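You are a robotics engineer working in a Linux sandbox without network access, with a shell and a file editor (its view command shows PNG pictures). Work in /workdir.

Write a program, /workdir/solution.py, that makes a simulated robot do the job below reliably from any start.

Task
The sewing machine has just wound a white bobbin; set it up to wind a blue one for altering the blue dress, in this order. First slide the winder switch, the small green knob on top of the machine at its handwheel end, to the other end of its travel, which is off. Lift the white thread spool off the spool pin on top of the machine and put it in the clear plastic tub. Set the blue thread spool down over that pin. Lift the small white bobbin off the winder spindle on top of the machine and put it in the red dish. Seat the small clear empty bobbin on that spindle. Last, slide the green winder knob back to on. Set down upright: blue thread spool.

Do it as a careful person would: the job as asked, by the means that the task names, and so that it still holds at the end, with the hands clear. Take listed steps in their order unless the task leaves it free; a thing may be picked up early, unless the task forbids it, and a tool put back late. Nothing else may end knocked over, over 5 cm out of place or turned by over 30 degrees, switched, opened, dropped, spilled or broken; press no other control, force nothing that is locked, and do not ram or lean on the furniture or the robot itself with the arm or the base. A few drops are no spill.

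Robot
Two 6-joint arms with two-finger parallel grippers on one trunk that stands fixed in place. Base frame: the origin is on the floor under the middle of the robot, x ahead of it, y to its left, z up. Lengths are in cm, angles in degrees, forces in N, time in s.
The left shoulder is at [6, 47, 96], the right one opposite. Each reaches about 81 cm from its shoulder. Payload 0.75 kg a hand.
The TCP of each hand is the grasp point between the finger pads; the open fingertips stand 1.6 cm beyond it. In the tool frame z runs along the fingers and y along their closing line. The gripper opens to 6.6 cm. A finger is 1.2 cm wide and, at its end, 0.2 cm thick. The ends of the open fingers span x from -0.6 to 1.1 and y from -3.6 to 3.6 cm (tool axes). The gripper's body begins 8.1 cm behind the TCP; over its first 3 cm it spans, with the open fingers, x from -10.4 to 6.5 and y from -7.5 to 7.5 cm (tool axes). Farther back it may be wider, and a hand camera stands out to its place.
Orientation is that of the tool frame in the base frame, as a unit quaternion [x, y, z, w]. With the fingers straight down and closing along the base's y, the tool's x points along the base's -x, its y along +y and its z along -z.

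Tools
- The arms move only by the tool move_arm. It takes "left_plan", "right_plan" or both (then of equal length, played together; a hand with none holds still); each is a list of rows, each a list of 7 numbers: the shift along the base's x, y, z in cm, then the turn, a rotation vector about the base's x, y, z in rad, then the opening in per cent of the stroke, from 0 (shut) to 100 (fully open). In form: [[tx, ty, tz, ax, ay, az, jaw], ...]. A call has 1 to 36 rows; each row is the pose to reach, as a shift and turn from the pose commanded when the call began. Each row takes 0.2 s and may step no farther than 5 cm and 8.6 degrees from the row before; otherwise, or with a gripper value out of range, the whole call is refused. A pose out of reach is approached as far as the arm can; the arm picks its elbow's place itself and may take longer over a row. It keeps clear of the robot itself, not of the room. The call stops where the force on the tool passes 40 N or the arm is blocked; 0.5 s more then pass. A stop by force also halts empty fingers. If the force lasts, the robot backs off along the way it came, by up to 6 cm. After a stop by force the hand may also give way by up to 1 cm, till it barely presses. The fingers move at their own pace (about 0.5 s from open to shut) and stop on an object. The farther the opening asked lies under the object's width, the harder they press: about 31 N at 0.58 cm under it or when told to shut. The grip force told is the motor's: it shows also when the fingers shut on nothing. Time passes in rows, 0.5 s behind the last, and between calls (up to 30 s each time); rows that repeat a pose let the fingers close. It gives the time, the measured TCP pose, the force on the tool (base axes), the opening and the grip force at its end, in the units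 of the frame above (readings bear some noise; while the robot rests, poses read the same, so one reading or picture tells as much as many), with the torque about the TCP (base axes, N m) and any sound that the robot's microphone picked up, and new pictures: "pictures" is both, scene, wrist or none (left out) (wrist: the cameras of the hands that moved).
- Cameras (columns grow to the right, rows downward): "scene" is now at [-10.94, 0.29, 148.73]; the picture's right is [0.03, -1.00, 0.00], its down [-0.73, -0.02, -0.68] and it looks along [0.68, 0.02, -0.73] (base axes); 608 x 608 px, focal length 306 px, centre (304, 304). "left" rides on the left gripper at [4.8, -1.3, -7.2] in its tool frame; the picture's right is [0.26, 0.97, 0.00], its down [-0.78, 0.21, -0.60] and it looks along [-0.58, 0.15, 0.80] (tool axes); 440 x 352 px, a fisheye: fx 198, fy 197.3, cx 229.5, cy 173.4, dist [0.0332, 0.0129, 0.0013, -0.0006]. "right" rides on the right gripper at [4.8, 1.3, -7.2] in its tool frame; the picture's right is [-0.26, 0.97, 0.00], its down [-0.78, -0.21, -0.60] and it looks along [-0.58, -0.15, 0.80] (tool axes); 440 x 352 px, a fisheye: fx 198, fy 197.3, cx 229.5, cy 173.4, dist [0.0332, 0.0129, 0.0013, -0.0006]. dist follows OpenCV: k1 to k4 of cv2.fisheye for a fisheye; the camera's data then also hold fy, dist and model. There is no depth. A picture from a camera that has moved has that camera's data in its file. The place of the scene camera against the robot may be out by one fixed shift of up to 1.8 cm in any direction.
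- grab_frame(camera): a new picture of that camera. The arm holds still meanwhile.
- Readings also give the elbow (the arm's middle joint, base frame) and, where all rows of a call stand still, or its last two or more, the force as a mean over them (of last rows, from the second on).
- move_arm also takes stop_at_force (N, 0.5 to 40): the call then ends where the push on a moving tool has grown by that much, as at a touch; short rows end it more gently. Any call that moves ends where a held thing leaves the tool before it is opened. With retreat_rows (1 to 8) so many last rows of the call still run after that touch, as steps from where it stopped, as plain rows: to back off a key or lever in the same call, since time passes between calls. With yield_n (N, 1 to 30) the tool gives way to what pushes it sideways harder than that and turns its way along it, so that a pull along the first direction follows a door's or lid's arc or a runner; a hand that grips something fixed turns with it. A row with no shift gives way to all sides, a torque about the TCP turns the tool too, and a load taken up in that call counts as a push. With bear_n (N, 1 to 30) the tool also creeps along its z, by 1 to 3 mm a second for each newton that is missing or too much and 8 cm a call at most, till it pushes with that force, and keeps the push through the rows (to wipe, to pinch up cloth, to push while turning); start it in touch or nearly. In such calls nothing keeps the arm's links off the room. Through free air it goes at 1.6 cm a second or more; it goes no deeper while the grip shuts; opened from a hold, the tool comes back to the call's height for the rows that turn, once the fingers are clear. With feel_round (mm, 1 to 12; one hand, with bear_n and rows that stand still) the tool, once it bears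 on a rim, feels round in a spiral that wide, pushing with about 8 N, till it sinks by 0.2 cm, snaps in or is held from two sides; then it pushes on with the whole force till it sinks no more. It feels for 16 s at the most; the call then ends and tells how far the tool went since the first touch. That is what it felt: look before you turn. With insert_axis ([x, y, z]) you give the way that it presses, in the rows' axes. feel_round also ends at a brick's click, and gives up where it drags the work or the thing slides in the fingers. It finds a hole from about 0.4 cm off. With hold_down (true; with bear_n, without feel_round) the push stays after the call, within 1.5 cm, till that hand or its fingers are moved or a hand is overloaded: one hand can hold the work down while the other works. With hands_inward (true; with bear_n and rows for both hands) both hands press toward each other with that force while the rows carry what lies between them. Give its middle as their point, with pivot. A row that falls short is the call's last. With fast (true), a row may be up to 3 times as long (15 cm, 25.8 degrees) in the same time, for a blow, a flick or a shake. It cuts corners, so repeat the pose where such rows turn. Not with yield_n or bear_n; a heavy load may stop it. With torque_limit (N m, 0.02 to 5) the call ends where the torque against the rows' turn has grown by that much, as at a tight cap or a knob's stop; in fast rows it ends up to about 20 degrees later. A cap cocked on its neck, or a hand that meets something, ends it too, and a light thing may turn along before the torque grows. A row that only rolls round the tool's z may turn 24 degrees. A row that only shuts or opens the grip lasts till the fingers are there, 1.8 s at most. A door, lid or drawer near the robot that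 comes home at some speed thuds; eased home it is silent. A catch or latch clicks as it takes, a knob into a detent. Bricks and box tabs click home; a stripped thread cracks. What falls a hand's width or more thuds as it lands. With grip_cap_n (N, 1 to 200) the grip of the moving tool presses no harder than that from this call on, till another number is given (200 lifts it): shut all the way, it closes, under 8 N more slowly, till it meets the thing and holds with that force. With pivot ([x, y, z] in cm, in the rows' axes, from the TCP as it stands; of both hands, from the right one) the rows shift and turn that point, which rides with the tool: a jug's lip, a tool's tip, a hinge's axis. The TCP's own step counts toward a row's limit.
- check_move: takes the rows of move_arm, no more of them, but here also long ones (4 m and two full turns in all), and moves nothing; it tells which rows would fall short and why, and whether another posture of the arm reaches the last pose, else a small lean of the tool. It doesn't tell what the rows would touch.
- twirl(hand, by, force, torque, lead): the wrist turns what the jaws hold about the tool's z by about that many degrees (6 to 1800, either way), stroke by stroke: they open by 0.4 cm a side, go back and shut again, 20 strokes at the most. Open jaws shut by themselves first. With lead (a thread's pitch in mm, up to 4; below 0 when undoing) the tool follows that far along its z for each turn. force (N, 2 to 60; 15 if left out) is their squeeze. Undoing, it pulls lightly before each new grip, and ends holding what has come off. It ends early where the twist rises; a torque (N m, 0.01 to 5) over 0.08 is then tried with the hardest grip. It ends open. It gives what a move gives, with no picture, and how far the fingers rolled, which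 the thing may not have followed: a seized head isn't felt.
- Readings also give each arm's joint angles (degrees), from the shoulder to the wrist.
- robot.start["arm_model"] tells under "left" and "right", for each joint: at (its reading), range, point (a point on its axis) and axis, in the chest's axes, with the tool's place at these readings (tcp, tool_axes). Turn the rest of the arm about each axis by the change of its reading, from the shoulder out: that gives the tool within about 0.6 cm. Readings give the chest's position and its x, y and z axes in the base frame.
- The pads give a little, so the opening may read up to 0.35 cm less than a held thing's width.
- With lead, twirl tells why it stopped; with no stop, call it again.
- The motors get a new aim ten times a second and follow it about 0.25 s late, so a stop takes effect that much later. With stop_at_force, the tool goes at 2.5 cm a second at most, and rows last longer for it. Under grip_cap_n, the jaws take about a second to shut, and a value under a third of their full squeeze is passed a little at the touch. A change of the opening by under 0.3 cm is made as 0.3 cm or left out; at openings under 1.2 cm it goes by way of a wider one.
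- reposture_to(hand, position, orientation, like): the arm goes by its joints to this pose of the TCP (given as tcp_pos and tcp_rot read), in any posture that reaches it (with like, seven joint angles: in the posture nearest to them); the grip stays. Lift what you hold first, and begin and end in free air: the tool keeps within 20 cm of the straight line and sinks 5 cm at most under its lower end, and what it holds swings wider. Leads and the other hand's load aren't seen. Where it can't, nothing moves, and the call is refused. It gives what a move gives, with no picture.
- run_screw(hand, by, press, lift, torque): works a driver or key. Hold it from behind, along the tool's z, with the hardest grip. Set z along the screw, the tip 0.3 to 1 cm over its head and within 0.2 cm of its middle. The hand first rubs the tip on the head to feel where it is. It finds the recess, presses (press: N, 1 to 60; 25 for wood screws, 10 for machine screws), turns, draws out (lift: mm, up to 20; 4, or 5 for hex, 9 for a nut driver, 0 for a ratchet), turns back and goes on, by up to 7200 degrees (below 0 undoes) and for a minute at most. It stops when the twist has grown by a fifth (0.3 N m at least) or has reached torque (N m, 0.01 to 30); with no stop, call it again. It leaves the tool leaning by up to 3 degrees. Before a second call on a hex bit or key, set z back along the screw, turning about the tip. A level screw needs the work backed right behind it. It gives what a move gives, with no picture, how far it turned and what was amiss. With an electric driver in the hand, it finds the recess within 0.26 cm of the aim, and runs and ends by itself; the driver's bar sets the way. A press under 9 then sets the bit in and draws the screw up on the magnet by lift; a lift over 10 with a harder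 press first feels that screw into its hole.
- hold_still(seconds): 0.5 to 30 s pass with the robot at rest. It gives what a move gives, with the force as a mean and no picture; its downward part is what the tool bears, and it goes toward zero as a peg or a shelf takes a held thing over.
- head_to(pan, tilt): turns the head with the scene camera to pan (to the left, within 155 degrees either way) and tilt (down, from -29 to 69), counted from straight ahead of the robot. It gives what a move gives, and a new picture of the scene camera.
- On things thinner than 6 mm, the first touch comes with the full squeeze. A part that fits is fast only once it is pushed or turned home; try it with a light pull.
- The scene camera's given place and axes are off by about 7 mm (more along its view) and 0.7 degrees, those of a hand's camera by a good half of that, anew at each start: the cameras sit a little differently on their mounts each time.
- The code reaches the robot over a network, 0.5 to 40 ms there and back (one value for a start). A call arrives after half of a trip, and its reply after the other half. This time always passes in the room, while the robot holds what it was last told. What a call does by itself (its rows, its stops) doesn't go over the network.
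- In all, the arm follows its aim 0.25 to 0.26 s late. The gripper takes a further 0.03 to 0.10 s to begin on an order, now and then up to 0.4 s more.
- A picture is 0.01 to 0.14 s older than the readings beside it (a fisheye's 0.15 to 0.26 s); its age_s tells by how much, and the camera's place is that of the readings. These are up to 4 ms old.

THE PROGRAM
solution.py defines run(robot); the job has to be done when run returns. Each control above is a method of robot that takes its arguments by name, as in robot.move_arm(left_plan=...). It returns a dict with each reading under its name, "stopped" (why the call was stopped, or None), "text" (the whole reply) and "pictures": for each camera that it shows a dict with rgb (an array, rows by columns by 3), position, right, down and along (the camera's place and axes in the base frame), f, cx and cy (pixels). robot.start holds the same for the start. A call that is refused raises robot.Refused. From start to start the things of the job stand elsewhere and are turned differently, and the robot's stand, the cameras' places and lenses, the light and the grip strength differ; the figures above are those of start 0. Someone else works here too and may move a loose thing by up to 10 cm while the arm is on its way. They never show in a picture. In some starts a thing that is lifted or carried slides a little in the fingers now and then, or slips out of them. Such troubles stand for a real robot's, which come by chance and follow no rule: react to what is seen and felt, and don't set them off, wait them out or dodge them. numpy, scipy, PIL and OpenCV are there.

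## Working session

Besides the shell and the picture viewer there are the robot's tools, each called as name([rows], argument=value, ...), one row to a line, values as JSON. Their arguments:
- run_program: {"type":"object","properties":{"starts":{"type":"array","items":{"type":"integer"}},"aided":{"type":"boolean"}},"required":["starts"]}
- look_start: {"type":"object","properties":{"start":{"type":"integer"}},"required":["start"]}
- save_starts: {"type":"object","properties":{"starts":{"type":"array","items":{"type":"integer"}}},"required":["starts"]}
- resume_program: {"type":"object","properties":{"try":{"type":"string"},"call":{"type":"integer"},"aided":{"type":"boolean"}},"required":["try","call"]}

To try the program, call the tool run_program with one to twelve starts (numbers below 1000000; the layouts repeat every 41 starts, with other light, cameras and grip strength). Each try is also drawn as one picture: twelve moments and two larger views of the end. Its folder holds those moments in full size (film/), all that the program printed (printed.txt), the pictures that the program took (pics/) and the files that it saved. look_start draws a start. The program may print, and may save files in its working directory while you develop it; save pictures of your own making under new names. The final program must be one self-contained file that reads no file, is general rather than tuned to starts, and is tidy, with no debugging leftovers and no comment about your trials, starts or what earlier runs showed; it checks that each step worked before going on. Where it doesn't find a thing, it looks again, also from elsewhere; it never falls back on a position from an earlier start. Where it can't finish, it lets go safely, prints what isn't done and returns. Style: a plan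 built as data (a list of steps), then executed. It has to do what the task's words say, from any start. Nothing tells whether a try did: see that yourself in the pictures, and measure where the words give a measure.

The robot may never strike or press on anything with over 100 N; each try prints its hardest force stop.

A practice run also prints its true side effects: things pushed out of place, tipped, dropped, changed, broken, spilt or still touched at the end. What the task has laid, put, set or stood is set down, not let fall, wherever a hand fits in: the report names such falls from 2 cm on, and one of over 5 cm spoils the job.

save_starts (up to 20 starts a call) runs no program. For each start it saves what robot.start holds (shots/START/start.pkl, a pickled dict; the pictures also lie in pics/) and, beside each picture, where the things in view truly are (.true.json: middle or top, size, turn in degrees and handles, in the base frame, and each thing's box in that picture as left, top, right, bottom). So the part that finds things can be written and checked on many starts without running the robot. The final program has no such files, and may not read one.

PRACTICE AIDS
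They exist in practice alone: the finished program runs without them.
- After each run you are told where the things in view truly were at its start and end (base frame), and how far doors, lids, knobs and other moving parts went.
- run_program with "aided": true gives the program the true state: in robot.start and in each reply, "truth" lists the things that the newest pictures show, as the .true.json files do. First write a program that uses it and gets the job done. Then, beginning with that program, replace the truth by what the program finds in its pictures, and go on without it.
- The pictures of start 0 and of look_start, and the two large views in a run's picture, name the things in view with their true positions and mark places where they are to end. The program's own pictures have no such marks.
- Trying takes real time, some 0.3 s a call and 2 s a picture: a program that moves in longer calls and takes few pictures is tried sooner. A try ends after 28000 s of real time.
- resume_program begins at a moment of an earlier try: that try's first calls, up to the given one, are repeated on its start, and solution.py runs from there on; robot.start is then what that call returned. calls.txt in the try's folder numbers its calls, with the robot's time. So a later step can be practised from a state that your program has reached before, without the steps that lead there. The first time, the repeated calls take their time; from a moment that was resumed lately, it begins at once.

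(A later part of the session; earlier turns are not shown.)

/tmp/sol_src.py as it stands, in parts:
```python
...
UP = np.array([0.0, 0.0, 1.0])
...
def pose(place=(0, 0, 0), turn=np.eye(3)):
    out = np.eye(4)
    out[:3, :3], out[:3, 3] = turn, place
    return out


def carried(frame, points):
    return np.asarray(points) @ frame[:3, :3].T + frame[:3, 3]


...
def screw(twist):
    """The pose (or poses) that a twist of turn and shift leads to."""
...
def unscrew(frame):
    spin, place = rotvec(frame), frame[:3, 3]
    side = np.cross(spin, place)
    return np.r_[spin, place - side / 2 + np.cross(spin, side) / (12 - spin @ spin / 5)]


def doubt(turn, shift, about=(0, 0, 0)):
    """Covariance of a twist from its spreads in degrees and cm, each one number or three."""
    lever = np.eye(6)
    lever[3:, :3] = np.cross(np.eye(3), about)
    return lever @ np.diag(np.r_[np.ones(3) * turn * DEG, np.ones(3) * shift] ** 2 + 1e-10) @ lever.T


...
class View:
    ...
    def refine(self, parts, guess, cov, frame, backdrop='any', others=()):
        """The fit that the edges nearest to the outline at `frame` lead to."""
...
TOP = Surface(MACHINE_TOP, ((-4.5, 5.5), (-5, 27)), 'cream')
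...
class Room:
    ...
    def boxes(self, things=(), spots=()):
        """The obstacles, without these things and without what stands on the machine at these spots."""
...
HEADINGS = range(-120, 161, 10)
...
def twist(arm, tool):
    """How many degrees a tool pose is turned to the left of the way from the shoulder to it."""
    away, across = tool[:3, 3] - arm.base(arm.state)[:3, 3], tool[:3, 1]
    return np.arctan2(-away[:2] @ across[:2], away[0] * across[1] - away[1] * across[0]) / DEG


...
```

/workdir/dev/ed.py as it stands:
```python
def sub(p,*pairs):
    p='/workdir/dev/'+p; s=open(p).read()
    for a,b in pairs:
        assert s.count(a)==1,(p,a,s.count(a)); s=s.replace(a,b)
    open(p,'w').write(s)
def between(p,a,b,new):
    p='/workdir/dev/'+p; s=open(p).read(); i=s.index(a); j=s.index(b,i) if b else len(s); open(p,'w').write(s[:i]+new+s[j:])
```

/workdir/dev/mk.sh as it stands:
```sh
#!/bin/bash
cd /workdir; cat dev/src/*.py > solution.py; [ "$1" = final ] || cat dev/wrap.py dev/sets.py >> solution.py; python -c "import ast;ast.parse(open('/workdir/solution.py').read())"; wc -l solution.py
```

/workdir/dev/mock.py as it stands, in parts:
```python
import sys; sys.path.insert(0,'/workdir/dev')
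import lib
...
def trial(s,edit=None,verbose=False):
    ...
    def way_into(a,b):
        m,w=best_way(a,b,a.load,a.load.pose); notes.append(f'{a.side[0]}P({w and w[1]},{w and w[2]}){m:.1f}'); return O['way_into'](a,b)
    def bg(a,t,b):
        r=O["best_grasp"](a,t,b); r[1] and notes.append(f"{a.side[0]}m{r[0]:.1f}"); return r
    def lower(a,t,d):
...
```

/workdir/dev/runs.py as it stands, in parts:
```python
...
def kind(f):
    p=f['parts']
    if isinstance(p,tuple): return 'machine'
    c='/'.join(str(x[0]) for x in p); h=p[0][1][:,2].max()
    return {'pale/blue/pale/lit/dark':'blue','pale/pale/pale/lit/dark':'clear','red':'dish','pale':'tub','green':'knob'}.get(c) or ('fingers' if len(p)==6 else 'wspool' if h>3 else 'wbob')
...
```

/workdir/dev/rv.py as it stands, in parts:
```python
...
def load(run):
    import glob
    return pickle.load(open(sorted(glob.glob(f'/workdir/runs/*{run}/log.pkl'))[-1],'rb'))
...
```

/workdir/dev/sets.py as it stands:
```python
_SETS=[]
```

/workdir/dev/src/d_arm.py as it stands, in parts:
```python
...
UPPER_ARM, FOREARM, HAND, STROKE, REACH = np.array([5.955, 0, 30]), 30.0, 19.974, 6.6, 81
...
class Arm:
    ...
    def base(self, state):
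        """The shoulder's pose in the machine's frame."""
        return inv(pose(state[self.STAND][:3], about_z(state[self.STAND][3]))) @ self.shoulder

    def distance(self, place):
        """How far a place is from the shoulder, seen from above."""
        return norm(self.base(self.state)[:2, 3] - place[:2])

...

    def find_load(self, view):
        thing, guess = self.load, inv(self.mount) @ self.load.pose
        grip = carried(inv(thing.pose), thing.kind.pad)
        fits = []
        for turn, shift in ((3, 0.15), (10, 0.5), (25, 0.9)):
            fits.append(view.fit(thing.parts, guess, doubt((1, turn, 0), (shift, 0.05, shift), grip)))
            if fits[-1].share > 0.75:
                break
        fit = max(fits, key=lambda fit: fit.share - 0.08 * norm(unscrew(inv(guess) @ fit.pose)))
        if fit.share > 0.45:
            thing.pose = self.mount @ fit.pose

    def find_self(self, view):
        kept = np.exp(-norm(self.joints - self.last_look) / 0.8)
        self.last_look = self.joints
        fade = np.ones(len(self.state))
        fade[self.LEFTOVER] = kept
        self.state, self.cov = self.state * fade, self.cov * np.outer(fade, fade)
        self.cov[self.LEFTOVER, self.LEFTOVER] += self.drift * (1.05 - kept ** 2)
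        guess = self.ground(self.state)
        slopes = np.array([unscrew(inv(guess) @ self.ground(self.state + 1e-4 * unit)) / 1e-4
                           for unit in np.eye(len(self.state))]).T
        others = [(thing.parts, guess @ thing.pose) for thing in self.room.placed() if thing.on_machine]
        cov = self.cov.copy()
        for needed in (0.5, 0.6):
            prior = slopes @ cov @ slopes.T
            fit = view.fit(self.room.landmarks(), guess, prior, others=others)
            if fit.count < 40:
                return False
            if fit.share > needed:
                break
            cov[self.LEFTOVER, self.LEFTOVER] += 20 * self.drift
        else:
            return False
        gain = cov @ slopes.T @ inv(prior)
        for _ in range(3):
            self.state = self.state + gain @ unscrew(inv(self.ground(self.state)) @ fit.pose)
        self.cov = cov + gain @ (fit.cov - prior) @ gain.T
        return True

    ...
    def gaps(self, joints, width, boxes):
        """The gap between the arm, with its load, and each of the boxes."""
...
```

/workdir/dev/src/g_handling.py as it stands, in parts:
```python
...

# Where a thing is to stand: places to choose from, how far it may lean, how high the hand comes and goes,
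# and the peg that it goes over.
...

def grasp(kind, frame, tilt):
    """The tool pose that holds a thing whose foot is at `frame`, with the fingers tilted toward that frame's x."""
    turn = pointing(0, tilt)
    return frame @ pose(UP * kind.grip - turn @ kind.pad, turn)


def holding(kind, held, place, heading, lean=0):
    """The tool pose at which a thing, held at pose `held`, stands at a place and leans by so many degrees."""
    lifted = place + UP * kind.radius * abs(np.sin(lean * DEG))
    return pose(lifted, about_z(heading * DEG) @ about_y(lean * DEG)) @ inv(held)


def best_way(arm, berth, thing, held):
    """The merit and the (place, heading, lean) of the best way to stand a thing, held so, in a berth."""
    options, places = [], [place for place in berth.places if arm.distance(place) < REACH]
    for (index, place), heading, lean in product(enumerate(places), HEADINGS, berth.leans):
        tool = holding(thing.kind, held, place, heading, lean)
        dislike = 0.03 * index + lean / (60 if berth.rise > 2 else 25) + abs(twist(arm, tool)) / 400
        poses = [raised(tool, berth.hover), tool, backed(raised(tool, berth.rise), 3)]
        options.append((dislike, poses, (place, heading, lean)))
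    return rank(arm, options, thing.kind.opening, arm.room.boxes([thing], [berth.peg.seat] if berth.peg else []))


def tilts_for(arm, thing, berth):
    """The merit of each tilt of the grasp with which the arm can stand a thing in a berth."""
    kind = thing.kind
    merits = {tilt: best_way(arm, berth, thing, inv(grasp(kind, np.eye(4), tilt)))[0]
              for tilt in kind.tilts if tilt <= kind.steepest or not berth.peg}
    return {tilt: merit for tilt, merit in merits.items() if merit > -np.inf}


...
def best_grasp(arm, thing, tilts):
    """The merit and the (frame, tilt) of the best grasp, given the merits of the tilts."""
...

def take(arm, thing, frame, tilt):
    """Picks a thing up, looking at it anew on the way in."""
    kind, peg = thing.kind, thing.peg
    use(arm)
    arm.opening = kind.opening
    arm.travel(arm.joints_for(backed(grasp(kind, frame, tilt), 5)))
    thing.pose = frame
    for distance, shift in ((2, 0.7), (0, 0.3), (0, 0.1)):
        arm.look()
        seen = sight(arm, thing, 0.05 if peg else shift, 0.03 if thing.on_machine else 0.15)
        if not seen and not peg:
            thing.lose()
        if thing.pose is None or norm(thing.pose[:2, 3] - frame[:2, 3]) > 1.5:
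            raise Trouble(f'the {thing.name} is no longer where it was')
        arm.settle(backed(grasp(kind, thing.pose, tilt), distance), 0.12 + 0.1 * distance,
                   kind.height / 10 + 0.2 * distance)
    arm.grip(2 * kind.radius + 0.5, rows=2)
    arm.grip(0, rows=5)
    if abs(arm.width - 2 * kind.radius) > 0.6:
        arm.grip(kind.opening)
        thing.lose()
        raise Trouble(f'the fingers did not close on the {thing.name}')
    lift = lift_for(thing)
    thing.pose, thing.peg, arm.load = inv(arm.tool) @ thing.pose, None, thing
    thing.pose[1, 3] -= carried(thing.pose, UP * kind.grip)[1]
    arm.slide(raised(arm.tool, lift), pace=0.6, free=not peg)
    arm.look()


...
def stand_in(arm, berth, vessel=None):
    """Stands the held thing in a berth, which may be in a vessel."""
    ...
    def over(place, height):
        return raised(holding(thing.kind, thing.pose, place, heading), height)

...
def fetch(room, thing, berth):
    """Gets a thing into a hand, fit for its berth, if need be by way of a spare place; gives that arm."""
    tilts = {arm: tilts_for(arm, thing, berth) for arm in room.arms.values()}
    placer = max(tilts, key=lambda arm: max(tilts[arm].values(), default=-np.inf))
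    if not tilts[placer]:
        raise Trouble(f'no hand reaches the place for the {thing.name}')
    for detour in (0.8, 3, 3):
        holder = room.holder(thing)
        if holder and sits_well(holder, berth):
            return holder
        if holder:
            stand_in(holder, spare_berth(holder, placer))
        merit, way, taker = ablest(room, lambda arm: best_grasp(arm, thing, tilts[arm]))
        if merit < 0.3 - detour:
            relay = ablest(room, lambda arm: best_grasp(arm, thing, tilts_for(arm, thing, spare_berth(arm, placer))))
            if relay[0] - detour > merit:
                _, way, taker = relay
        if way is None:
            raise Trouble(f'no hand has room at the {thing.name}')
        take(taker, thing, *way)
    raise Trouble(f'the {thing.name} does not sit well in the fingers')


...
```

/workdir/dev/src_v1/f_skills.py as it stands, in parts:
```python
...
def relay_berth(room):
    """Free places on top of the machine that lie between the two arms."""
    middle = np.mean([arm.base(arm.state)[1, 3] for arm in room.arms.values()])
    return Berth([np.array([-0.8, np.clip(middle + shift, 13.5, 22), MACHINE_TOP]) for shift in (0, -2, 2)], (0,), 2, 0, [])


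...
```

```bash
cd /workdir; cp -r dev/src dev/src_v2; python - <<'E'
import sys; sys.path.insert(0,'/workdir/dev')
from ed import *
between('src/g_handling.py','# Where a thing is to stand','def grasp(kind','''# Where a thing is to stand: (dislike, place) to choose from, how far it may lean, how high the hand comes and goes,
# and the peg that it goes over.
Berth = namedtuple('Berth', 'places leans hover rise peg', defaults=[None])
SPARE_PLACES = np.array([*product((-12, -8, -4, 0), range(-11, -36, -4), [0.0]), *product([-13], range(-7, 30, 4), [0])])


def peg_berth(peg):
    return Berth([(0, peg.seat)], (0,), peg.tip - peg.seat[2] + 1.5, 0, peg)


def vessel_berth(vessel):
    if vessel.name == 'dish':
        return Berth([(0, carried(vessel.pose, UP * vessel.floor))], (0, 10, 20), 6, 1)
    spots = enumerate([(0, 0), (1.5, 0), (-1.5, 0), (0, 0.8), (0, -0.8), (3, 0), (-3, 0)])
    return Berth([(0.03 * index, carried(vessel.pose, (x, y, vessel.floor))) for index, (x, y) in spots],
                 (0, 7, 14, 20), 7, 4)


def spare_berth(giver, taker):
    """Free places on the machine's top and on the table where an arm can leave a thing for itself or the other."""
    room = giver.room
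    middle = np.mean([arm.base(arm.state)[1, 3] for arm in room.arms.values()])
    top = [(0.5 * (giver is taker) + 0.03 * index, np.array([-0.8, np.clip(middle + shift, 13.5, 22), TOP.level]))
           for index, shift in enumerate((0, -2, 2))]
    unknown = any(thing.pose is None for thing in room.things.values())
    table = []
    for place, gap in zip(SPARE_PLACES, room.boxes().gaps(SPARE_PLACES + 2 * UP)[:, 1:].min(1)):
        stretch, crowding = max(giver.distance(place) - 50, taker.distance(place) - 50, 0), max(9 - gap, 0)
        if gap > 3:
            table.append((0.5 * (giver is not taker) + stretch / 30 + crowding / 10 + (unknown and place[1] < 0), place))
    return Berth(top + sorted(table, key=lambda entry: entry[0])[:6], (0, 10, 20), 2, 0)


''')
sub('src/g_handling.py',
("""    options, places = [], [place for place in berth.places if arm.distance(place) < REACH]
    for (index, place), heading, lean in product(enumerate(places), HEADINGS, berth.leans):
        tool = holding(thing.kind, held, place, heading, lean)
        dislike = 0.03 * index + lean / (60 if berth.rise > 2 else 25) + abs(twist(arm, tool)) / 400
""","""    options, places = [], [(dislike, place) for dislike, place in berth.places if arm.distance(place) < REACH]
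    for (dislike, place), heading, lean in product(places, HEADINGS, berth.leans):
        tool = holding(thing.kind, held, place, heading, lean)
        dislike += lean / (60 if berth.rise > 2 else 25) + abs(twist(arm, tool)) / 400
"""),
("""def take(arm, thing, frame, tilt):""",'''def relay_berth(giver, taker, thing, tilts):
    """The spare places from which the taker can pick a thing up with one of these tilts, rated by how well."""
    berth, stood, places = spare_berth(giver, taker), copy(thing), []
    for dislike, place in berth.places:
        stood.pose, stood.peg = pose(place), None
        merit, way = best_grasp(taker, stood, tilts)
        if way:
            places.append((dislike - merit, place))
    return berth._replace(places=places)


def take(arm, thing, frame, tilt):'''),
("""    for detour in (0.8, 3, 3):
""","""
    def relay_for(arm):
        return relay_berth(arm, placer, thing, tilts[placer])

    for detour in (0.8, 3, 3):
"""),
("stand_in(holder, spare_berth(holder, placer))","stand_in(holder, relay_for(holder))"),
("tilts_for(arm, thing, spare_berth(arm, placer))","tilts_for(arm, thing, relay_for(arm))"))
between('src/d_arm.py','    def find_load(self','    def find_self','''    def find_load(self, view):
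        """Fits the held thing: where it was, then ever farther from there, and if in doubt from nudged beginnings."""
        thing, guess = self.load, inv(self.mount) @ self.load.pose
        grip = carried(inv(thing.pose), thing.kind.pad)
        slides = [doubt((1, turn, 0), (shift, 0.05, shift), grip) for turn, shift in ((3, 0.15), (10, 0.5), (25, 0.9))]

        def worth(fit):
            return fit.share - 0.08 * norm(unscrew(inv(guess) @ fit.pose))

        fits = [view.refine(thing.parts, guess, slides[0], guess)]
        for cov in slides:
            fits.append(view.fit(thing.parts, guess, cov))
            if fits[-1].share > 0.75:
                break
        fit = max(fits, key=worth)
        if fit.share < 0.75:
            nudges = screw(np.random.default_rng(0).multivariate_normal(np.zeros(6), 1.7 * slides[0], 10))
            nudged = max((view.refine(thing.parts, guess, cov, fit.pose @ nudge) for nudge in nudges), key=worth)
            fit = nudged if worth(nudged) > worth(fit) + 0.06 else fit
        if fit.share > 0.45:
            thing.pose = self.mount @ fit.pose

''')
sub('mock.py',("notes.append(f'{a.side[0]}P({w and w[1]},{w and w[2]}){m:.1f}')","notes.append(f'{a.side[0]}P({w and w[1]},{w and w[2]})'+(f'@{w[0][0]:.0f},{w[0][1]:.0f},{w[0][2]:.0f}' if w and b.hover==2 else '')+f'{m:+.1f}')"),
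('''r[1] and notes.append(f"{a.side[0]}m{r[0]:.1f}")''','''r[1] and t in a.room.things.values() and notes.append(f"{a.side[0]}m{r[0]:.1f}")'''))
E
awk 'length>120{print FILENAME": "FNR}' dev/src/*.py
(python dev/mock.py 37 7 > /tmp/mock_a.txt 2>&1 & python dev/mock.py 0 9 32 > /tmp/mock_b.txt 2>&1; wait); cat /tmp/mock_a.txt /tmp/mock_b.txt | cut -c1-500
```

```text
dev/src/g_handling.py: 6
dev/src/g_handling.py: 32
37 [49.9 22.3] t284 n115 cpu77 lS(-90,15) lm0.3 lT(-70,30) <2> lP(-60,7)+0.6 <2> <3> lm0.5 lT(-30,35) <2> lP(-70,0)+1.0 <3> lm-0.8 lT(-80,25) <2> lP(-30,0)@-13,-7,0-0.2 <3> rm0.4 rT(-10,40) <3> <2> rP(-20,0)+0.8 lm-0.3 lT(-20,45) <2> <2> lP(-70,0)@-1,15,28+0.6 <4> lm0.4 lT(-70,20) lP(-110,0)+0.6 <3> <2> lS(-90,15) <2>
7 [ 51.  -14.5] t263 n111 cpu71 rS(90,25) lm-1.2 lm-0.7 rm0.5 rT(40,50) <2> rP(50,0)@-1,14,28+1.0 <2> lm0.0 lT(-50,45) <3> lP(-40,20)+0.5 <3> rm0.3 rT(90,50) <2> rP(40,0)+1.0 <3> rm0.5 rT(50,25) <2> rP(-20,0)+0.8 <4> rm0.1 rT(100,45) <3> rP(40,0)@0,-31,0+1.3 <None> <2> rm0.6 rT(50,25) rP(50,0)+0.8 <2> rS(90,25)
0 [ 51.  -14.5] t231 n98 cpu67 rS(90,25) lm-1.2 lm-0.8 rm0.3 rT(40,50) <2> rP(50,0)@-1,14,28+0.8 <2> lm-0.2 lT(-50,45) <3> lP(40,20)+0.4 <2> rm0.4 rT(-30,50) <2> rP(40,0)+1.0 <4> rm0.5 rT(50,25) <2> rP(60,0)+0.7 <2> rm0.3 rT(90,35) <2> rP(50,0)+0.8 <None> <4> rS(90,25)
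9 [ 51.  -14.5] t274 n114 cpu62 rS(90,25) lm-1.2 lm-0.7 rm0.6 rT(40,50) <2> rP(50,0)@-1,14,28+1.1 <2> lm0.1 lT(-50,50) <3> lP(-50,14)+0.6 <3> rm0.3 rT(-10,50) <3> rP(40,0)+1.0 <5> rm0.5 rT(50,25) <2> rP(-40,0)+0.8 <4> rm0.7 rT(60,45) <2> rP(100,0)@0,-15,0+1.1 <None> <3> rm0.6 rT(60,25) rP(50,0)+0.8 <4> rS(90,25)
32 [ 51.  -14.5] t286 n114 cpu107 rS(90,25) lm-1.2 lm-0.7 rm0.6 rT(40,50) <2> rP(50,0)@-1,14,28+1.1 <2> lm0.1 lT(-50,50) <3> lP(90,14)+0.6 <2> rm0.4 rT(50,50) <2> rP(40,0)+1.0 <3> rm0.6 rT(50,25) <2> rP(-20,0)+0.8 <4> rm0.7 rT(120,45) <4> rP(-30,0)@-4,-31,0+1.3 <None> <3> rm0.5 rT(50,25) <3> rP(50,0)+0.8 <2> rS(90,25)
```

```bash
cd /workdir; python - <<'E'
import sys; sys.path.insert(0,'/workdir/dev')
from ed import *
sub('src/g_handling.py',
("""SPARE_PLACES = np.array([*product((-12, -8, -4, 0), range(-11, -36, -4), [0.0]), *product([-13], range(-7, 30, 4), [0])])""",
"""SPARE_PLACES = np.array([*product((-12, -8, -4, 0), range(-11, -36, -4), [0.0]),
                         *product([-13], range(-7, 30, 4), [0.0])])"""),
("""        stretch, crowding = max(giver.distance(place) - 50, taker.distance(place) - 50, 0), max(9 - gap, 0)
        if gap > 3:
            table.append((0.5 * (giver is not taker) + stretch / 30 + crowding / 10 + (unknown and place[1] < 0), place))
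""","""        stretch = max(giver.distance(place) - 50, taker.distance(place) - 50, 0) / 30
        crowding = max(9 - gap, 0) / 10 + (unknown and place[1] < 0)
        if gap > 3:
            table.append((0.5 * (giver is not taker) + stretch + crowding, place))
"""))
E
awk 'length>120{print FILENAME": "FNR}' dev/src/*.py; dev/mk.sh
```

```text
1654 solution.py
```

run_program(starts=[37,78,119,160])

```text
start 37: the program ran to its end; ended at 501 s after 225 calls; force stops 0; side effects: none; picture: runs/021_start37/film.png
truly, at the start (base frame, cm): winder switch middle [51.8, 20.4, 104.9], slid to 1.4 (shut 0.0, open 1.4); thread spool middle [45.3, 29.7, 106.4], turned -45.0 degrees; notions tub middle [-1.8, 68.4, 78.5], turned 63.0 degrees; thread spool middle [47.0, 8.1, 78.1], turned -162.0 degrees; spool pin top [45.3, 29.7, 104.3], turned -45.0 degrees; wound bobbin middle [49.9, 22.3, 105.0], turned -45.0 degrees; pin dish middle [61.2, -5.7, 77.5], turned 170.0 degrees; empty bobbin middle [55.0, 8.5, 76.6], turned 82.0 degrees; bobbin winder top [49.9, 22.3, 104.4], turned -45.0 degrees; start button middle [29.4, 36.2, 93.1], slid to -0.0 (shut 0.0, open 0.2); presser foot lever middle [35.7, 32.6, 93.8], turned to 19.9 degrees (shut 0.0, open 20.0); needle middle [34.0, 37.8, 90.5], slid to 0.09 (shut 0.0, open 2.9); reverse lever middle [39.6, 23.9, 96.9], slid to -0.0 (shut 0.0, open 1.2); sewing machine middle [39.4, 33.1, 92.7], turned -45.0 degrees; bobbin cover middle [29.5, 33.8, 83.3], slid to 0.0 (shut 0.0, open 3.8); stitch pattern dial middle [44.6, 17.4, 98.1], turned to 0.0 degrees (shut 0.0, open 90.0)
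truly, at the end (base frame, cm): winder switch middle [51.8, 20.4, 104.9], slid to 1.4 (shut 0.0, open 1.4); thread spool middle [45.3, 29.7, 106.4], turned 150.0 degrees; spool pin top [45.3, 29.7, 104.3], turned -45.0 degrees; wound bobbin middle [61.2, -5.4, 79.0], turned 15.0 degrees; pin dish middle [61.2, -5.7, 77.5], turned 170.0 degrees; empty bobbin middle [49.9, 22.3, 105.0], turned 54.0 degrees; bobbin winder top [49.9, 22.3, 104.4], turned -45.0 degrees; start button middle [29.4, 36.2, 93.1], slid to -0.0 (shut 0.0, open 0.2); presser foot lever middle [35.7, 32.6, 93.8], turned to 19.4 degrees (shut 0.0, open 20.0); presser foot middle [34.9, 39.1, 87.9], slid to 0.87 (shut 0.0, open 1.0); reverse lever middle [39.6, 23.9, 96.9], slid to -0.0 (shut 0.0, open 1.2); sewing machine middle [39.4, 33.1, 92.7], turned -45.0 degrees; winder spindle middle [49.9, 22.3, 104.8], turned to 4.4 degrees (shut 0.0, open 360.0); bobbin cover middle [29.5, 33.8, 83.3], slid to 0.0 (shut 0.0, open 3.8); wound bobbin middle [30.5, 34.8, 82.4], turned -45.0 degrees; stitch pattern dial middle [44.6, 17.4, 98.1], turned to 0.0 degrees (shut 0.0, open 90.0)
truly, parts that move: winder switch slides from 0 (shut) to 14 (open) mm: 14 at the start, -0 to 14 on the way, 14 at the end; start button slides from 0 (shut) to 2 (open) mm: -0 at the start, -0 to -0 on the way, -0 at the end; presser foot lever turns from 0 (shut) to 20 (open) degrees: 19.9 at the start, 19.4 to 19.9 on the way, 19.4 at the end; needle slides from 0 (shut) to 29 (open) mm: 0.9 at the start, 0.9 to 1.6 on the way, 1.6 at the end; reverse lever slides from 0 (shut) to 12 (open) mm: -0 at the start, -0 to -0 on the way, -0 at the end; bobbin cover slides from 0 (shut) to 38 (open) mm: 0 at the start, 0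 to 0 on the way, 0 at the end; stitch pattern dial turns from 0 (shut) to 90 (open) degrees: 0 at the start, 0 to 0 on the way, 0 at the end; handwheel turns from 0 (shut) to 360 (open) degrees: -0 at the start, -0 to -0 on the way, 0 at the end
done: the machine is set up to wind the blue bobbin
calls 225 cpu 109 troubles []

start 78: the program ran to its end; ended at 457 s after 201 calls; force stops 0; side effects: none; picture: runs/021_start78/film.png
truly, at the start (base frame, cm): winder switch middle [51.8, 20.4, 104.9], slid to 1.4 (shut 0.0, open 1.4); thread spool middle [45.3, 29.7, 106.4], turned -45.0 degrees; notions tub middle [-1.8, 68.4, 78.5], turned 63.0 degrees; thread spool middle [47.0, 8.1, 78.1], turned -162.0 degrees; spool pin top [45.3, 29.7, 104.3], turned -45.0 degrees; wound bobbin middle [49.9, 22.3, 105.0], turned -45.0 degrees; pin dish middle [61.2, -5.7, 77.5], turned 170.0 degrees; empty bobbin middle [55.0, 8.5, 76.6], turned 82.0 degrees; bobbin winder top [49.9, 22.3, 104.4], turned -45.0 degrees; presser foot lever middle [35.7, 32.6, 93.8], turned to 19.9 degrees (shut 0.0, open 20.0); reverse lever middle [39.6, 23.9, 96.9], slid to -0.0 (shut 0.0, open 1.2); sewing machine middle [39.4, 33.1, 92.7], turned -45.0 degrees; bobbin cover middle [29.5, 33.8, 83.3], slid to 0.0 (shut 0.0, open 3.8); stitch pattern dial middle [44.6, 17.4, 98.1], turned to 0.0 degrees (shut 0.0, open 90.0); stitch length dial middle [44.6, 17.4, 90.5], turned to 0.0 degrees (shut 0.0, open 180.0); handwheel middle [55.6, 17.2, 98.8], turned to -0.0 degrees (shut 0.0, open 360.0)
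truly, at the end (base frame, cm): winder switch middle [51.8, 20.4, 104.9], slid to 1.4 (shut 0.0, open 1.4); notions tub middle [-1.8, 68.4, 78.5], turned 63.0 degrees; thread spool middle [45.3, 29.7, 106.4], turned 149.0 degrees; spool pin top [45.3, 29.7, 104.3], turned -45.0 degrees; wound bobbin middle [61.0, -5.6, 79.0], turned 10.0 degrees; pin dish middle [61.2, -5.7, 77.5], turned 170.0 degrees; empty bobbin middle [49.9, 22.3, 105.0], turned 30.0 degrees; bobbin winder top [49.9, 22.3, 104.4], turned -45.0 degrees; start button middle [29.4, 36.2, 93.1], slid to -0.0 (shut 0.0, open 0.2); presser foot lever middle [35.7, 32.6, 93.8], turned to 19.5 degrees (shut 0.0, open 20.0); reverse lever middle [39.6, 23.9, 96.9], slid to -0.0 (shut 0.0, open 1.2); sewing machine middle [39.4, 33.1, 92.7], turned -45.0 degrees; winder spindle middle [49.9, 22.3, 104.8], turned to 3.4 degrees (shut 0.0, open 360.0); bobbin cover middle [29.5, 33.8, 83.3], slid to 0.0 (shut 0.0, open 3.8); stitch pattern dial middle [44.6, 17.4, 98.1], turned to 0.0 degrees (shut 0.0, open 90.0); stitch length dial middle [44.6, 17.4, 90.5], turned to 0.0 degrees (shut 0.0, open 180.0)
truly, parts that move: winder switch slides from 0 (shut) to 14 (open) mm: 14 at the start, -0 to 14 on the way, 14 at the end; presser foot lever turns from 0 (shut) to 20 (open) degrees: 19.9 at the start, 19.5 to 19.9 on the way, 19.5 at the end; reverse lever slides from 0 (shut) to 12 (open) mm: -0 at the start, -0 to -0 on the way, -0 at the end; bobbin cover slides from 0 (shut) to 38 (open) mm: 0 at the start, 0 to 0 on the way, 0 at the end; stitch pattern dial turns from 0 (shut) to 90 (open) degrees: 0 at the start, 0 to 0 on the way, 0 at the end; stitch length dial turns from 0 (shut) to 180 (open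) degrees: 0 at the start, 0 to 0 on the way, 0 at the end; handwheel turns from 0 (shut) to 360 (open) degrees: -0 at the start, -0 to -0 on the way, -0 at the end; start button slides from 0 (shut) to 2 (open) mm: -0 at the start, -0 to -0 on the way, -0 at the end
done: the machine is set up to wind the blue bobbin
calls 201 cpu 97 troubles []

start 119: the program ran to its end; ended at 291 s after 111 calls; force stops 0; side effects: none; picture: runs/021_start119/film.png
truly, at the start (base frame, cm): winder switch middle [51.8, 20.4, 104.9], slid to 1.4 (shut 0.0, open 1.4); thread spool middle [45.3, 29.7, 106.4], turned -45.0 degrees; notions tub middle [-1.8, 68.4, 78.5], turned 63.0 degrees; thread spool middle [47.0, 8.1, 78.1], turned -162.0 degrees; spool pin top [45.3, 29.7, 104.3], turned -45.0 degrees; wound bobbin middle [49.9, 22.3, 105.0], turned -45.0 degrees; pin dish middle [61.2, -5.7, 77.5], turned 170.0 degrees; empty bobbin middle [55.0, 8.5, 76.6], turned 82.0 degrees; bobbin winder top [49.9, 22.3, 104.4], turned -45.0 degrees; start button middle [29.4, 36.2, 93.1], slid to -0.0 (shut 0.0, open 0.2); presser foot lever middle [35.7, 32.6, 93.8], turned to 19.9 degrees (shut 0.0, open 20.0); needle middle [34.0, 37.8, 90.5], slid to 0.09 (shut 0.0, open 2.9); presser foot middle [34.9, 39.1, 88.0], slid to 0.89 (shut 0.0, open 1.0); reverse lever middle [39.6, 23.9, 96.9], slid to -0.0 (shut 0.0, open 1.2); sewing machine middle [39.4, 33.1, 92.7], turned -45.0 degrees; bobbin cover middle [29.5, 33.8, 83.3], slid to 0.0 (shut 0.0, open 3.8)
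truly, at the end (base frame, cm): winder switch middle [50.8, 19.4, 104.9], slid to 0.0 (shut 0.0, open 1.4); thread spool middle [45.3, 29.7, 106.4], turned 149.0 degrees; spool pin top [45.3, 29.7, 104.3], turned -45.0 degrees; wound bobbin middle [48.9, 5.7, 76.6], turned 36.0 degrees; pin dish middle [61.2, -5.7, 77.5], turned 170.0 degrees; empty bobbin middle [55.0, 8.5, 76.6], turned 82.0 degrees; bobbin winder top [49.9, 22.3, 104.4], turned -45.0 degrees; start button middle [29.4, 36.2, 93.1], slid to -0.0 (shut 0.0, open 0.2); presser foot lever middle [35.7, 32.6, 93.8], turned to 19.7 degrees (shut 0.0, open 20.0); presser foot middle [34.9, 39.1, 88.0], slid to 0.89 (shut 0.0, open 1.0); reverse lever middle [39.6, 23.9, 96.9], slid to -0.0 (shut 0.0, open 1.2); sewing machine middle [39.4, 33.1, 92.7], turned -45.0 degrees; winder spindle middle [49.9, 22.3, 104.8], turned to 1.5 degrees (shut 0.0, open 360.0); bobbin cover middle [29.5, 33.8, 83.3], slid to 0.0 (shut 0.0, open 3.8); wound bobbin middle [30.5, 34.8, 82.4], turned -45.0 degrees; stitch pattern dial middle [44.6, 17.4, 98.1], turned to 0.0 degrees (shut 0.0, open 90.0)
truly, parts that move: winder switch slides from 0 (shut) to 14 (open) mm: 14 at the start, -0 to 14 on the way, 0 at the end; start button slides from 0 (shut) to 2 (open) mm: -0 at the start, -0 to -0 on the way, -0 at the end; presser foot lever turns from 0 (shut) to 20 (open) degrees: 19.9 at the start, 19.7 to 19.9 on the way, 19.7 at the end; needle slides from 0 (shut) to 29 (open) mm: 0.9 at the start, 0.9 to 0.9 on the way, 0.9 at the end; presser foot slides from 0 (shut) to 10 (open) mm: 8.9 at the start, 8.9 to 8.9 on the way, 8.9 at the end; reverse lever slides from 0 (shut) to 12 (open) mm: -0 at the start,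 -0 to -0 on the way, -0 at the end; bobbin cover slides from 0 (shut) to 38 (open) mm: 0 at the start, 0 to 0 on the way, 0 at the end; stitch pattern dial turns from 0 (shut) to 90 (open) degrees: 0 at the start, 0 to 0 on the way, 0 at the end
not done: put the white bobbin in the dish (the right hand does not see the machine)
not done: seat the clear bobbin on the spindle
not done: slide the winder switch to on
calls 111 cpu 87 troubles ['c104 the right hand does not see the machine', 'c105 the right hand does not see the machine', 'c106 the right hand does not see the machine', 'c107 the right hand does not see the machine', 'c108 the right hand does not see the machine', 'c109 the right hand does not see the machine', 'c110 the right hand does not see the machine', 'c111 the right hand does not see the machine']

start 160: the program ran to its end; ended at 579 s after 269 calls; force stops 0; side effects: none; picture: runs/021_start160/film.png
truly, at the start (base frame, cm): winder switch middle [51.8, 20.4, 104.9], slid to 1.4 (shut 0.0, open 1.4); thread spool middle [45.3, 29.7, 106.4], turned -45.0 degrees; notions tub middle [-1.8, 68.4, 78.5], turned 63.0 degrees; thread spool middle [47.0, 8.1, 78.1], turned -162.0 degrees; spool pin top [45.3, 29.7, 104.3], turned -45.0 degrees; wound bobbin middle [49.9, 22.3, 105.0], turned -45.0 degrees; pin dish middle [61.2, -5.7, 77.5], turned 170.0 degrees; empty bobbin middle [55.0, 8.5, 76.6], turned 82.0 degrees; bobbin winder top [49.9, 22.3, 104.4], turned -45.0 degrees; start button middle [29.4, 36.2, 93.1], slid to -0.0 (shut 0.0, open 0.2); presser foot lever middle [35.7, 32.6, 93.8], turned to 19.9 degrees (shut 0.0, open 20.0); needle middle [34.0, 37.8, 90.5], slid to 0.09 (shut 0.0, open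 2.9); reverse lever middle [39.6, 23.9, 96.9], slid to -0.0 (shut 0.0, open 1.2); sewing machine middle [39.4, 33.1, 92.7], turned -45.0 degrees; bobbin cover middle [29.5, 33.8, 83.3], slid to 0.0 (shut 0.0, open 3.8); stitch pattern dial middle [44.6, 17.4, 98.1], turned to 0.0 degrees (shut 0.0, open 90.0)
truly, at the end (base frame, cm): winder switch middle [51.8, 20.4, 104.9], slid to 1.4 (shut 0.0, open 1.4); thread spool middle [45.4, 29.7, 106.4], turned 160.0 degrees; spool pin top [45.3, 29.7, 104.3], turned -45.0 degrees; wound bobbin middle [61.3, -5.8, 79.0], turned -43.0 degrees; pin dish middle [61.2, -5.7, 77.5], turned 170.0 degrees; empty bobbin middle [49.9, 22.3, 105.0], turned 18.0 degrees; bobbin winder top [49.9, 22.3, 104.4], turned -45.0 degrees; start button middle [29.4, 36.2, 93.1], slid to -0.0 (shut 0.0, open 0.2); presser foot lever middle [35.7, 32.6, 93.8], turned to 19.4 degrees (shut 0.0, open 20.0); presser foot middle [34.9, 39.1, 87.9], slid to 0.87 (shut 0.0, open 1.0); reverse lever middle [39.6, 23.9, 96.9], slid to -0.0 (shut 0.0, open 1.2); sewing machine middle [39.4, 33.1, 92.7], turned -45.0 degrees; winder spindle middle [49.9, 22.3, 104.8], turned to -54.3 degrees (shut 0.0, open 360.0); bobbin cover middle [29.5, 33.8, 83.3], slid to 0.0 (shut 0.0, open 3.8); stitch pattern dial middle [44.6, 17.4, 98.1], turned to 0.0 degrees (shut 0.0, open 90.0); stitch length dial middle [44.6, 17.4, 90.5], turned to 0.0 degrees (shut 0.0, open 180.0)
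truly, parts that move: winder switch slides from 0 (shut) to 14 (open) mm: 14 at the start, -0 to 14 on the way, 14 at the end; start button slides from 0 (shut) to 2 (open) mm: -0 at the start, -0 to -0 on the way, -0 at the end; presser foot lever turns from 0 (shut) to 20 (open) degrees: 19.9 at the start, 19.4 to 19.9 on the way, 19.4 at the end; needle slides from 0 (shut) to 29 (open) mm: 0.9 at the start, 0.9 to 1.5 on the way, 1.5 at the end; reverse lever slides from 0 (shut) to 12 (open) mm: -0 at the start, -0 to -0 on the way, -0 at the end; bobbin cover slides from 0 (shut) to 38 (open) mm: 0 at the start, 0 to 0 on the way, 0 at the end; stitch pattern dial turns from 0 (shut) to 90 (open) degrees: 0 at the start, 0 to 0 on the way, 0 at the end; handwheel turns from 0 (shut) to 360 (open) degrees: -0 at the start, -0 to -0 on the way, -0 at the end
done: the machine is set up to wind the blue bobbin
calls 269 cpu 128 troubles []
```

```bash
cd /workdir; grep -n "" runs/021_start119/log.txt | sed -n '/best_grasp right white bobbin/,$p' | tail -60 | cut -c1-220 | head -50; for s in 37 78 160; do echo; echo $s; grep '^==\|xx\|XX' runs/021_start$s/log.txt | tr '\n' ' ' | sed "s/\[[^]]*\]//g" ; done
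```

```text
270:  l call96 t250 n2 C at [-12.14 -11.22   2.2 ] err [-0.11 -0.22  0.76] dq [-0.17 -0.41 -0.64  0.16  0.75 -0.29] w 1.8 F [-15.2, 17.0, 0.9]
271:== let_go call96 ['left', '']
272:  l call97 t251 n1 C at [-12.27 -11.31   2.24] err [-0.13 -0.09  0.04] dq [-0.09  0.08 -0.25 -0.12  0.02 -0.24] w 1.8 F [2.1, -1.5, -1.9]
273:  grip call98 2.45 -> 2.39 0.0
274:  grip call99 3.6 -> 3.6 0.1
275:  l call100 t257 n5 at [-13.29 -10.73   5.53] err [-0.31 -0.01 -0.07] dq [-0.38  0.07  0.06  0.28 -0.12 -0.41] w 3.6 F [5.6, -5.4, -1.2]
276:    fit#98 call101 machine share 0.89 n 44 moved 0.02 [-0.01 -0.04 -0.02]
277:  look True tool [-13.32 -10.73   5.52] off [ 0.68 -0.24 -0.03  0.14 -0.22  0.71] left [ 0.    0.06 -0.03] [0.06 0.   0.01] 
278:    fit#99 call101 pale/lit/dark share 1.00 n 108 moved [-0.37  0.15 -0.12] [-0.  0.  0.]
279:  sight white bobbin True [-12.47 -11.08  -0.12]
280:  best_grasp left white bobbin -inf None
281:  best_grasp right white bobbin 0.36 (20, 40)
282:== take call101 ['right', 'white bobbin', '', '']
283:  route 3
284:  l call103 t271 n45 at [ 3.27 31.35 39.86] err [ 0.   -0.31  0.23] dq [-0.52  0.11 -0.56  0.   -0.24 -0.18] w 3.6 F [5.5, -0.4, 4.3]
285:  grip call104 6.6 -> 6.6 0.1
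286:  xx take the right hand does not see the machine
287:  XX c104 the right hand does not see the machine
288:  best_grasp left white bobbin -inf None
289:  best_grasp right white bobbin 0.36 (20, 40)
290:== take call104 ['right', 'white bobbin', '', '']
291:  grip call105 6.6 -> 6.6 0.0
292:  xx take the right hand does not see the machine
293:  XX c105 the right hand does not see the machine
294:  best_grasp left white bobbin -inf None
295:  best_grasp right white bobbin 0.36 (20, 40)
296:== take call105 ['right', 'white bobbin', '', '']
297:  grip call106 6.6 -> 6.6 0.1
298:  xx take the right hand does not see the machine
299:  XX c106 the right hand does not see the machine
300:  best_grasp left white bobbin -inf None
301:  best_grasp right white bobbin 0.36 (20, 40)
302:== take call106 ['right', 'white bobbin', '', '']
303:  grip call107 6.6 -> 6.6 0.1
304:  xx take the right hand does not see the machine
305:  XX c107 the right hand does not see the machine
306:  best_grasp left white bobbin -inf None
307:  best_grasp right white bobbin 0.36 (20, 40)
308:== take call107 ['right', 'white bobbin', '', '']
309:  grip call108 6.6 -> 6.6 0.0
310:  xx take the right hand does not see the machine
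311:  XX c108 the right hand does not see the machine
312:  best_grasp left white bobbin -inf None
313:  best_grasp right white bobbin 0.36 (20, 40)
314:== take call108 ['right', 'white bobbin', '', '']
315:  grip call109 6.6 -> 6.6 0.0
316:  xx take the right hand does not see the machine
317:  XX c109 the right hand does not see the machine
318:  best_grasp left white bobbin -inf None
319:  best_grasp right white bobbin 0.36 (20, 40)

37
== read_switch call5  == read_switch call15  == read_switch call23  == search call24  == look_at call30  == take call32  == stand_in call43  == let_go call48  == search call54  == look_at call54  == take call58  == thread_onto call68  == let_go call78  == take call83  == stand_in call95  == let_go call101  == take call106  == stand_in call122  == let_go call126  == take call132  == stand_in call147  == let_go call152  == take call157  == thread_onto call168  == let_go call201  == read_switch call207  == read_switch call215  == read_switch call223  
78
== read_switch call5  == read_switch call13  == read_switch call23  == search call24  == look_at call30  == take call32  == stand_in call42  == let_go call47  == search call53  == look_at call53  == take call56  == thread_onto call67  == let_go call78  == take call83  == stand_in call93  == let_go call98  == take call103  == stand_in call119  == let_go call124  == take call130  == stand_in call143  == let_go call148  == take call153  == thread_onto call163  == let_go call177  == read_switch call183  == read_switch call191  == read_switch call199  
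160
== read_switch call5  == read_switch call14  == read_switch call22  == search call23  == look_at call29  == take call31  == stand_in call41  == let_go call46  == search call52  == look_at call52  == look_at call56  == look_at call58  == look_at call60  == take call62  == thread_onto call73  == let_go call92  == take call97  == stand_in call107  == let_go call113  == take call118  == stand_in call133  == let_go call137  == take call143  == stand_in call159  == let_go call165  == take call170  == thread_onto call180  == let_go call243  == read_switch call249  == read_switch call259  == read_switch call267  
```

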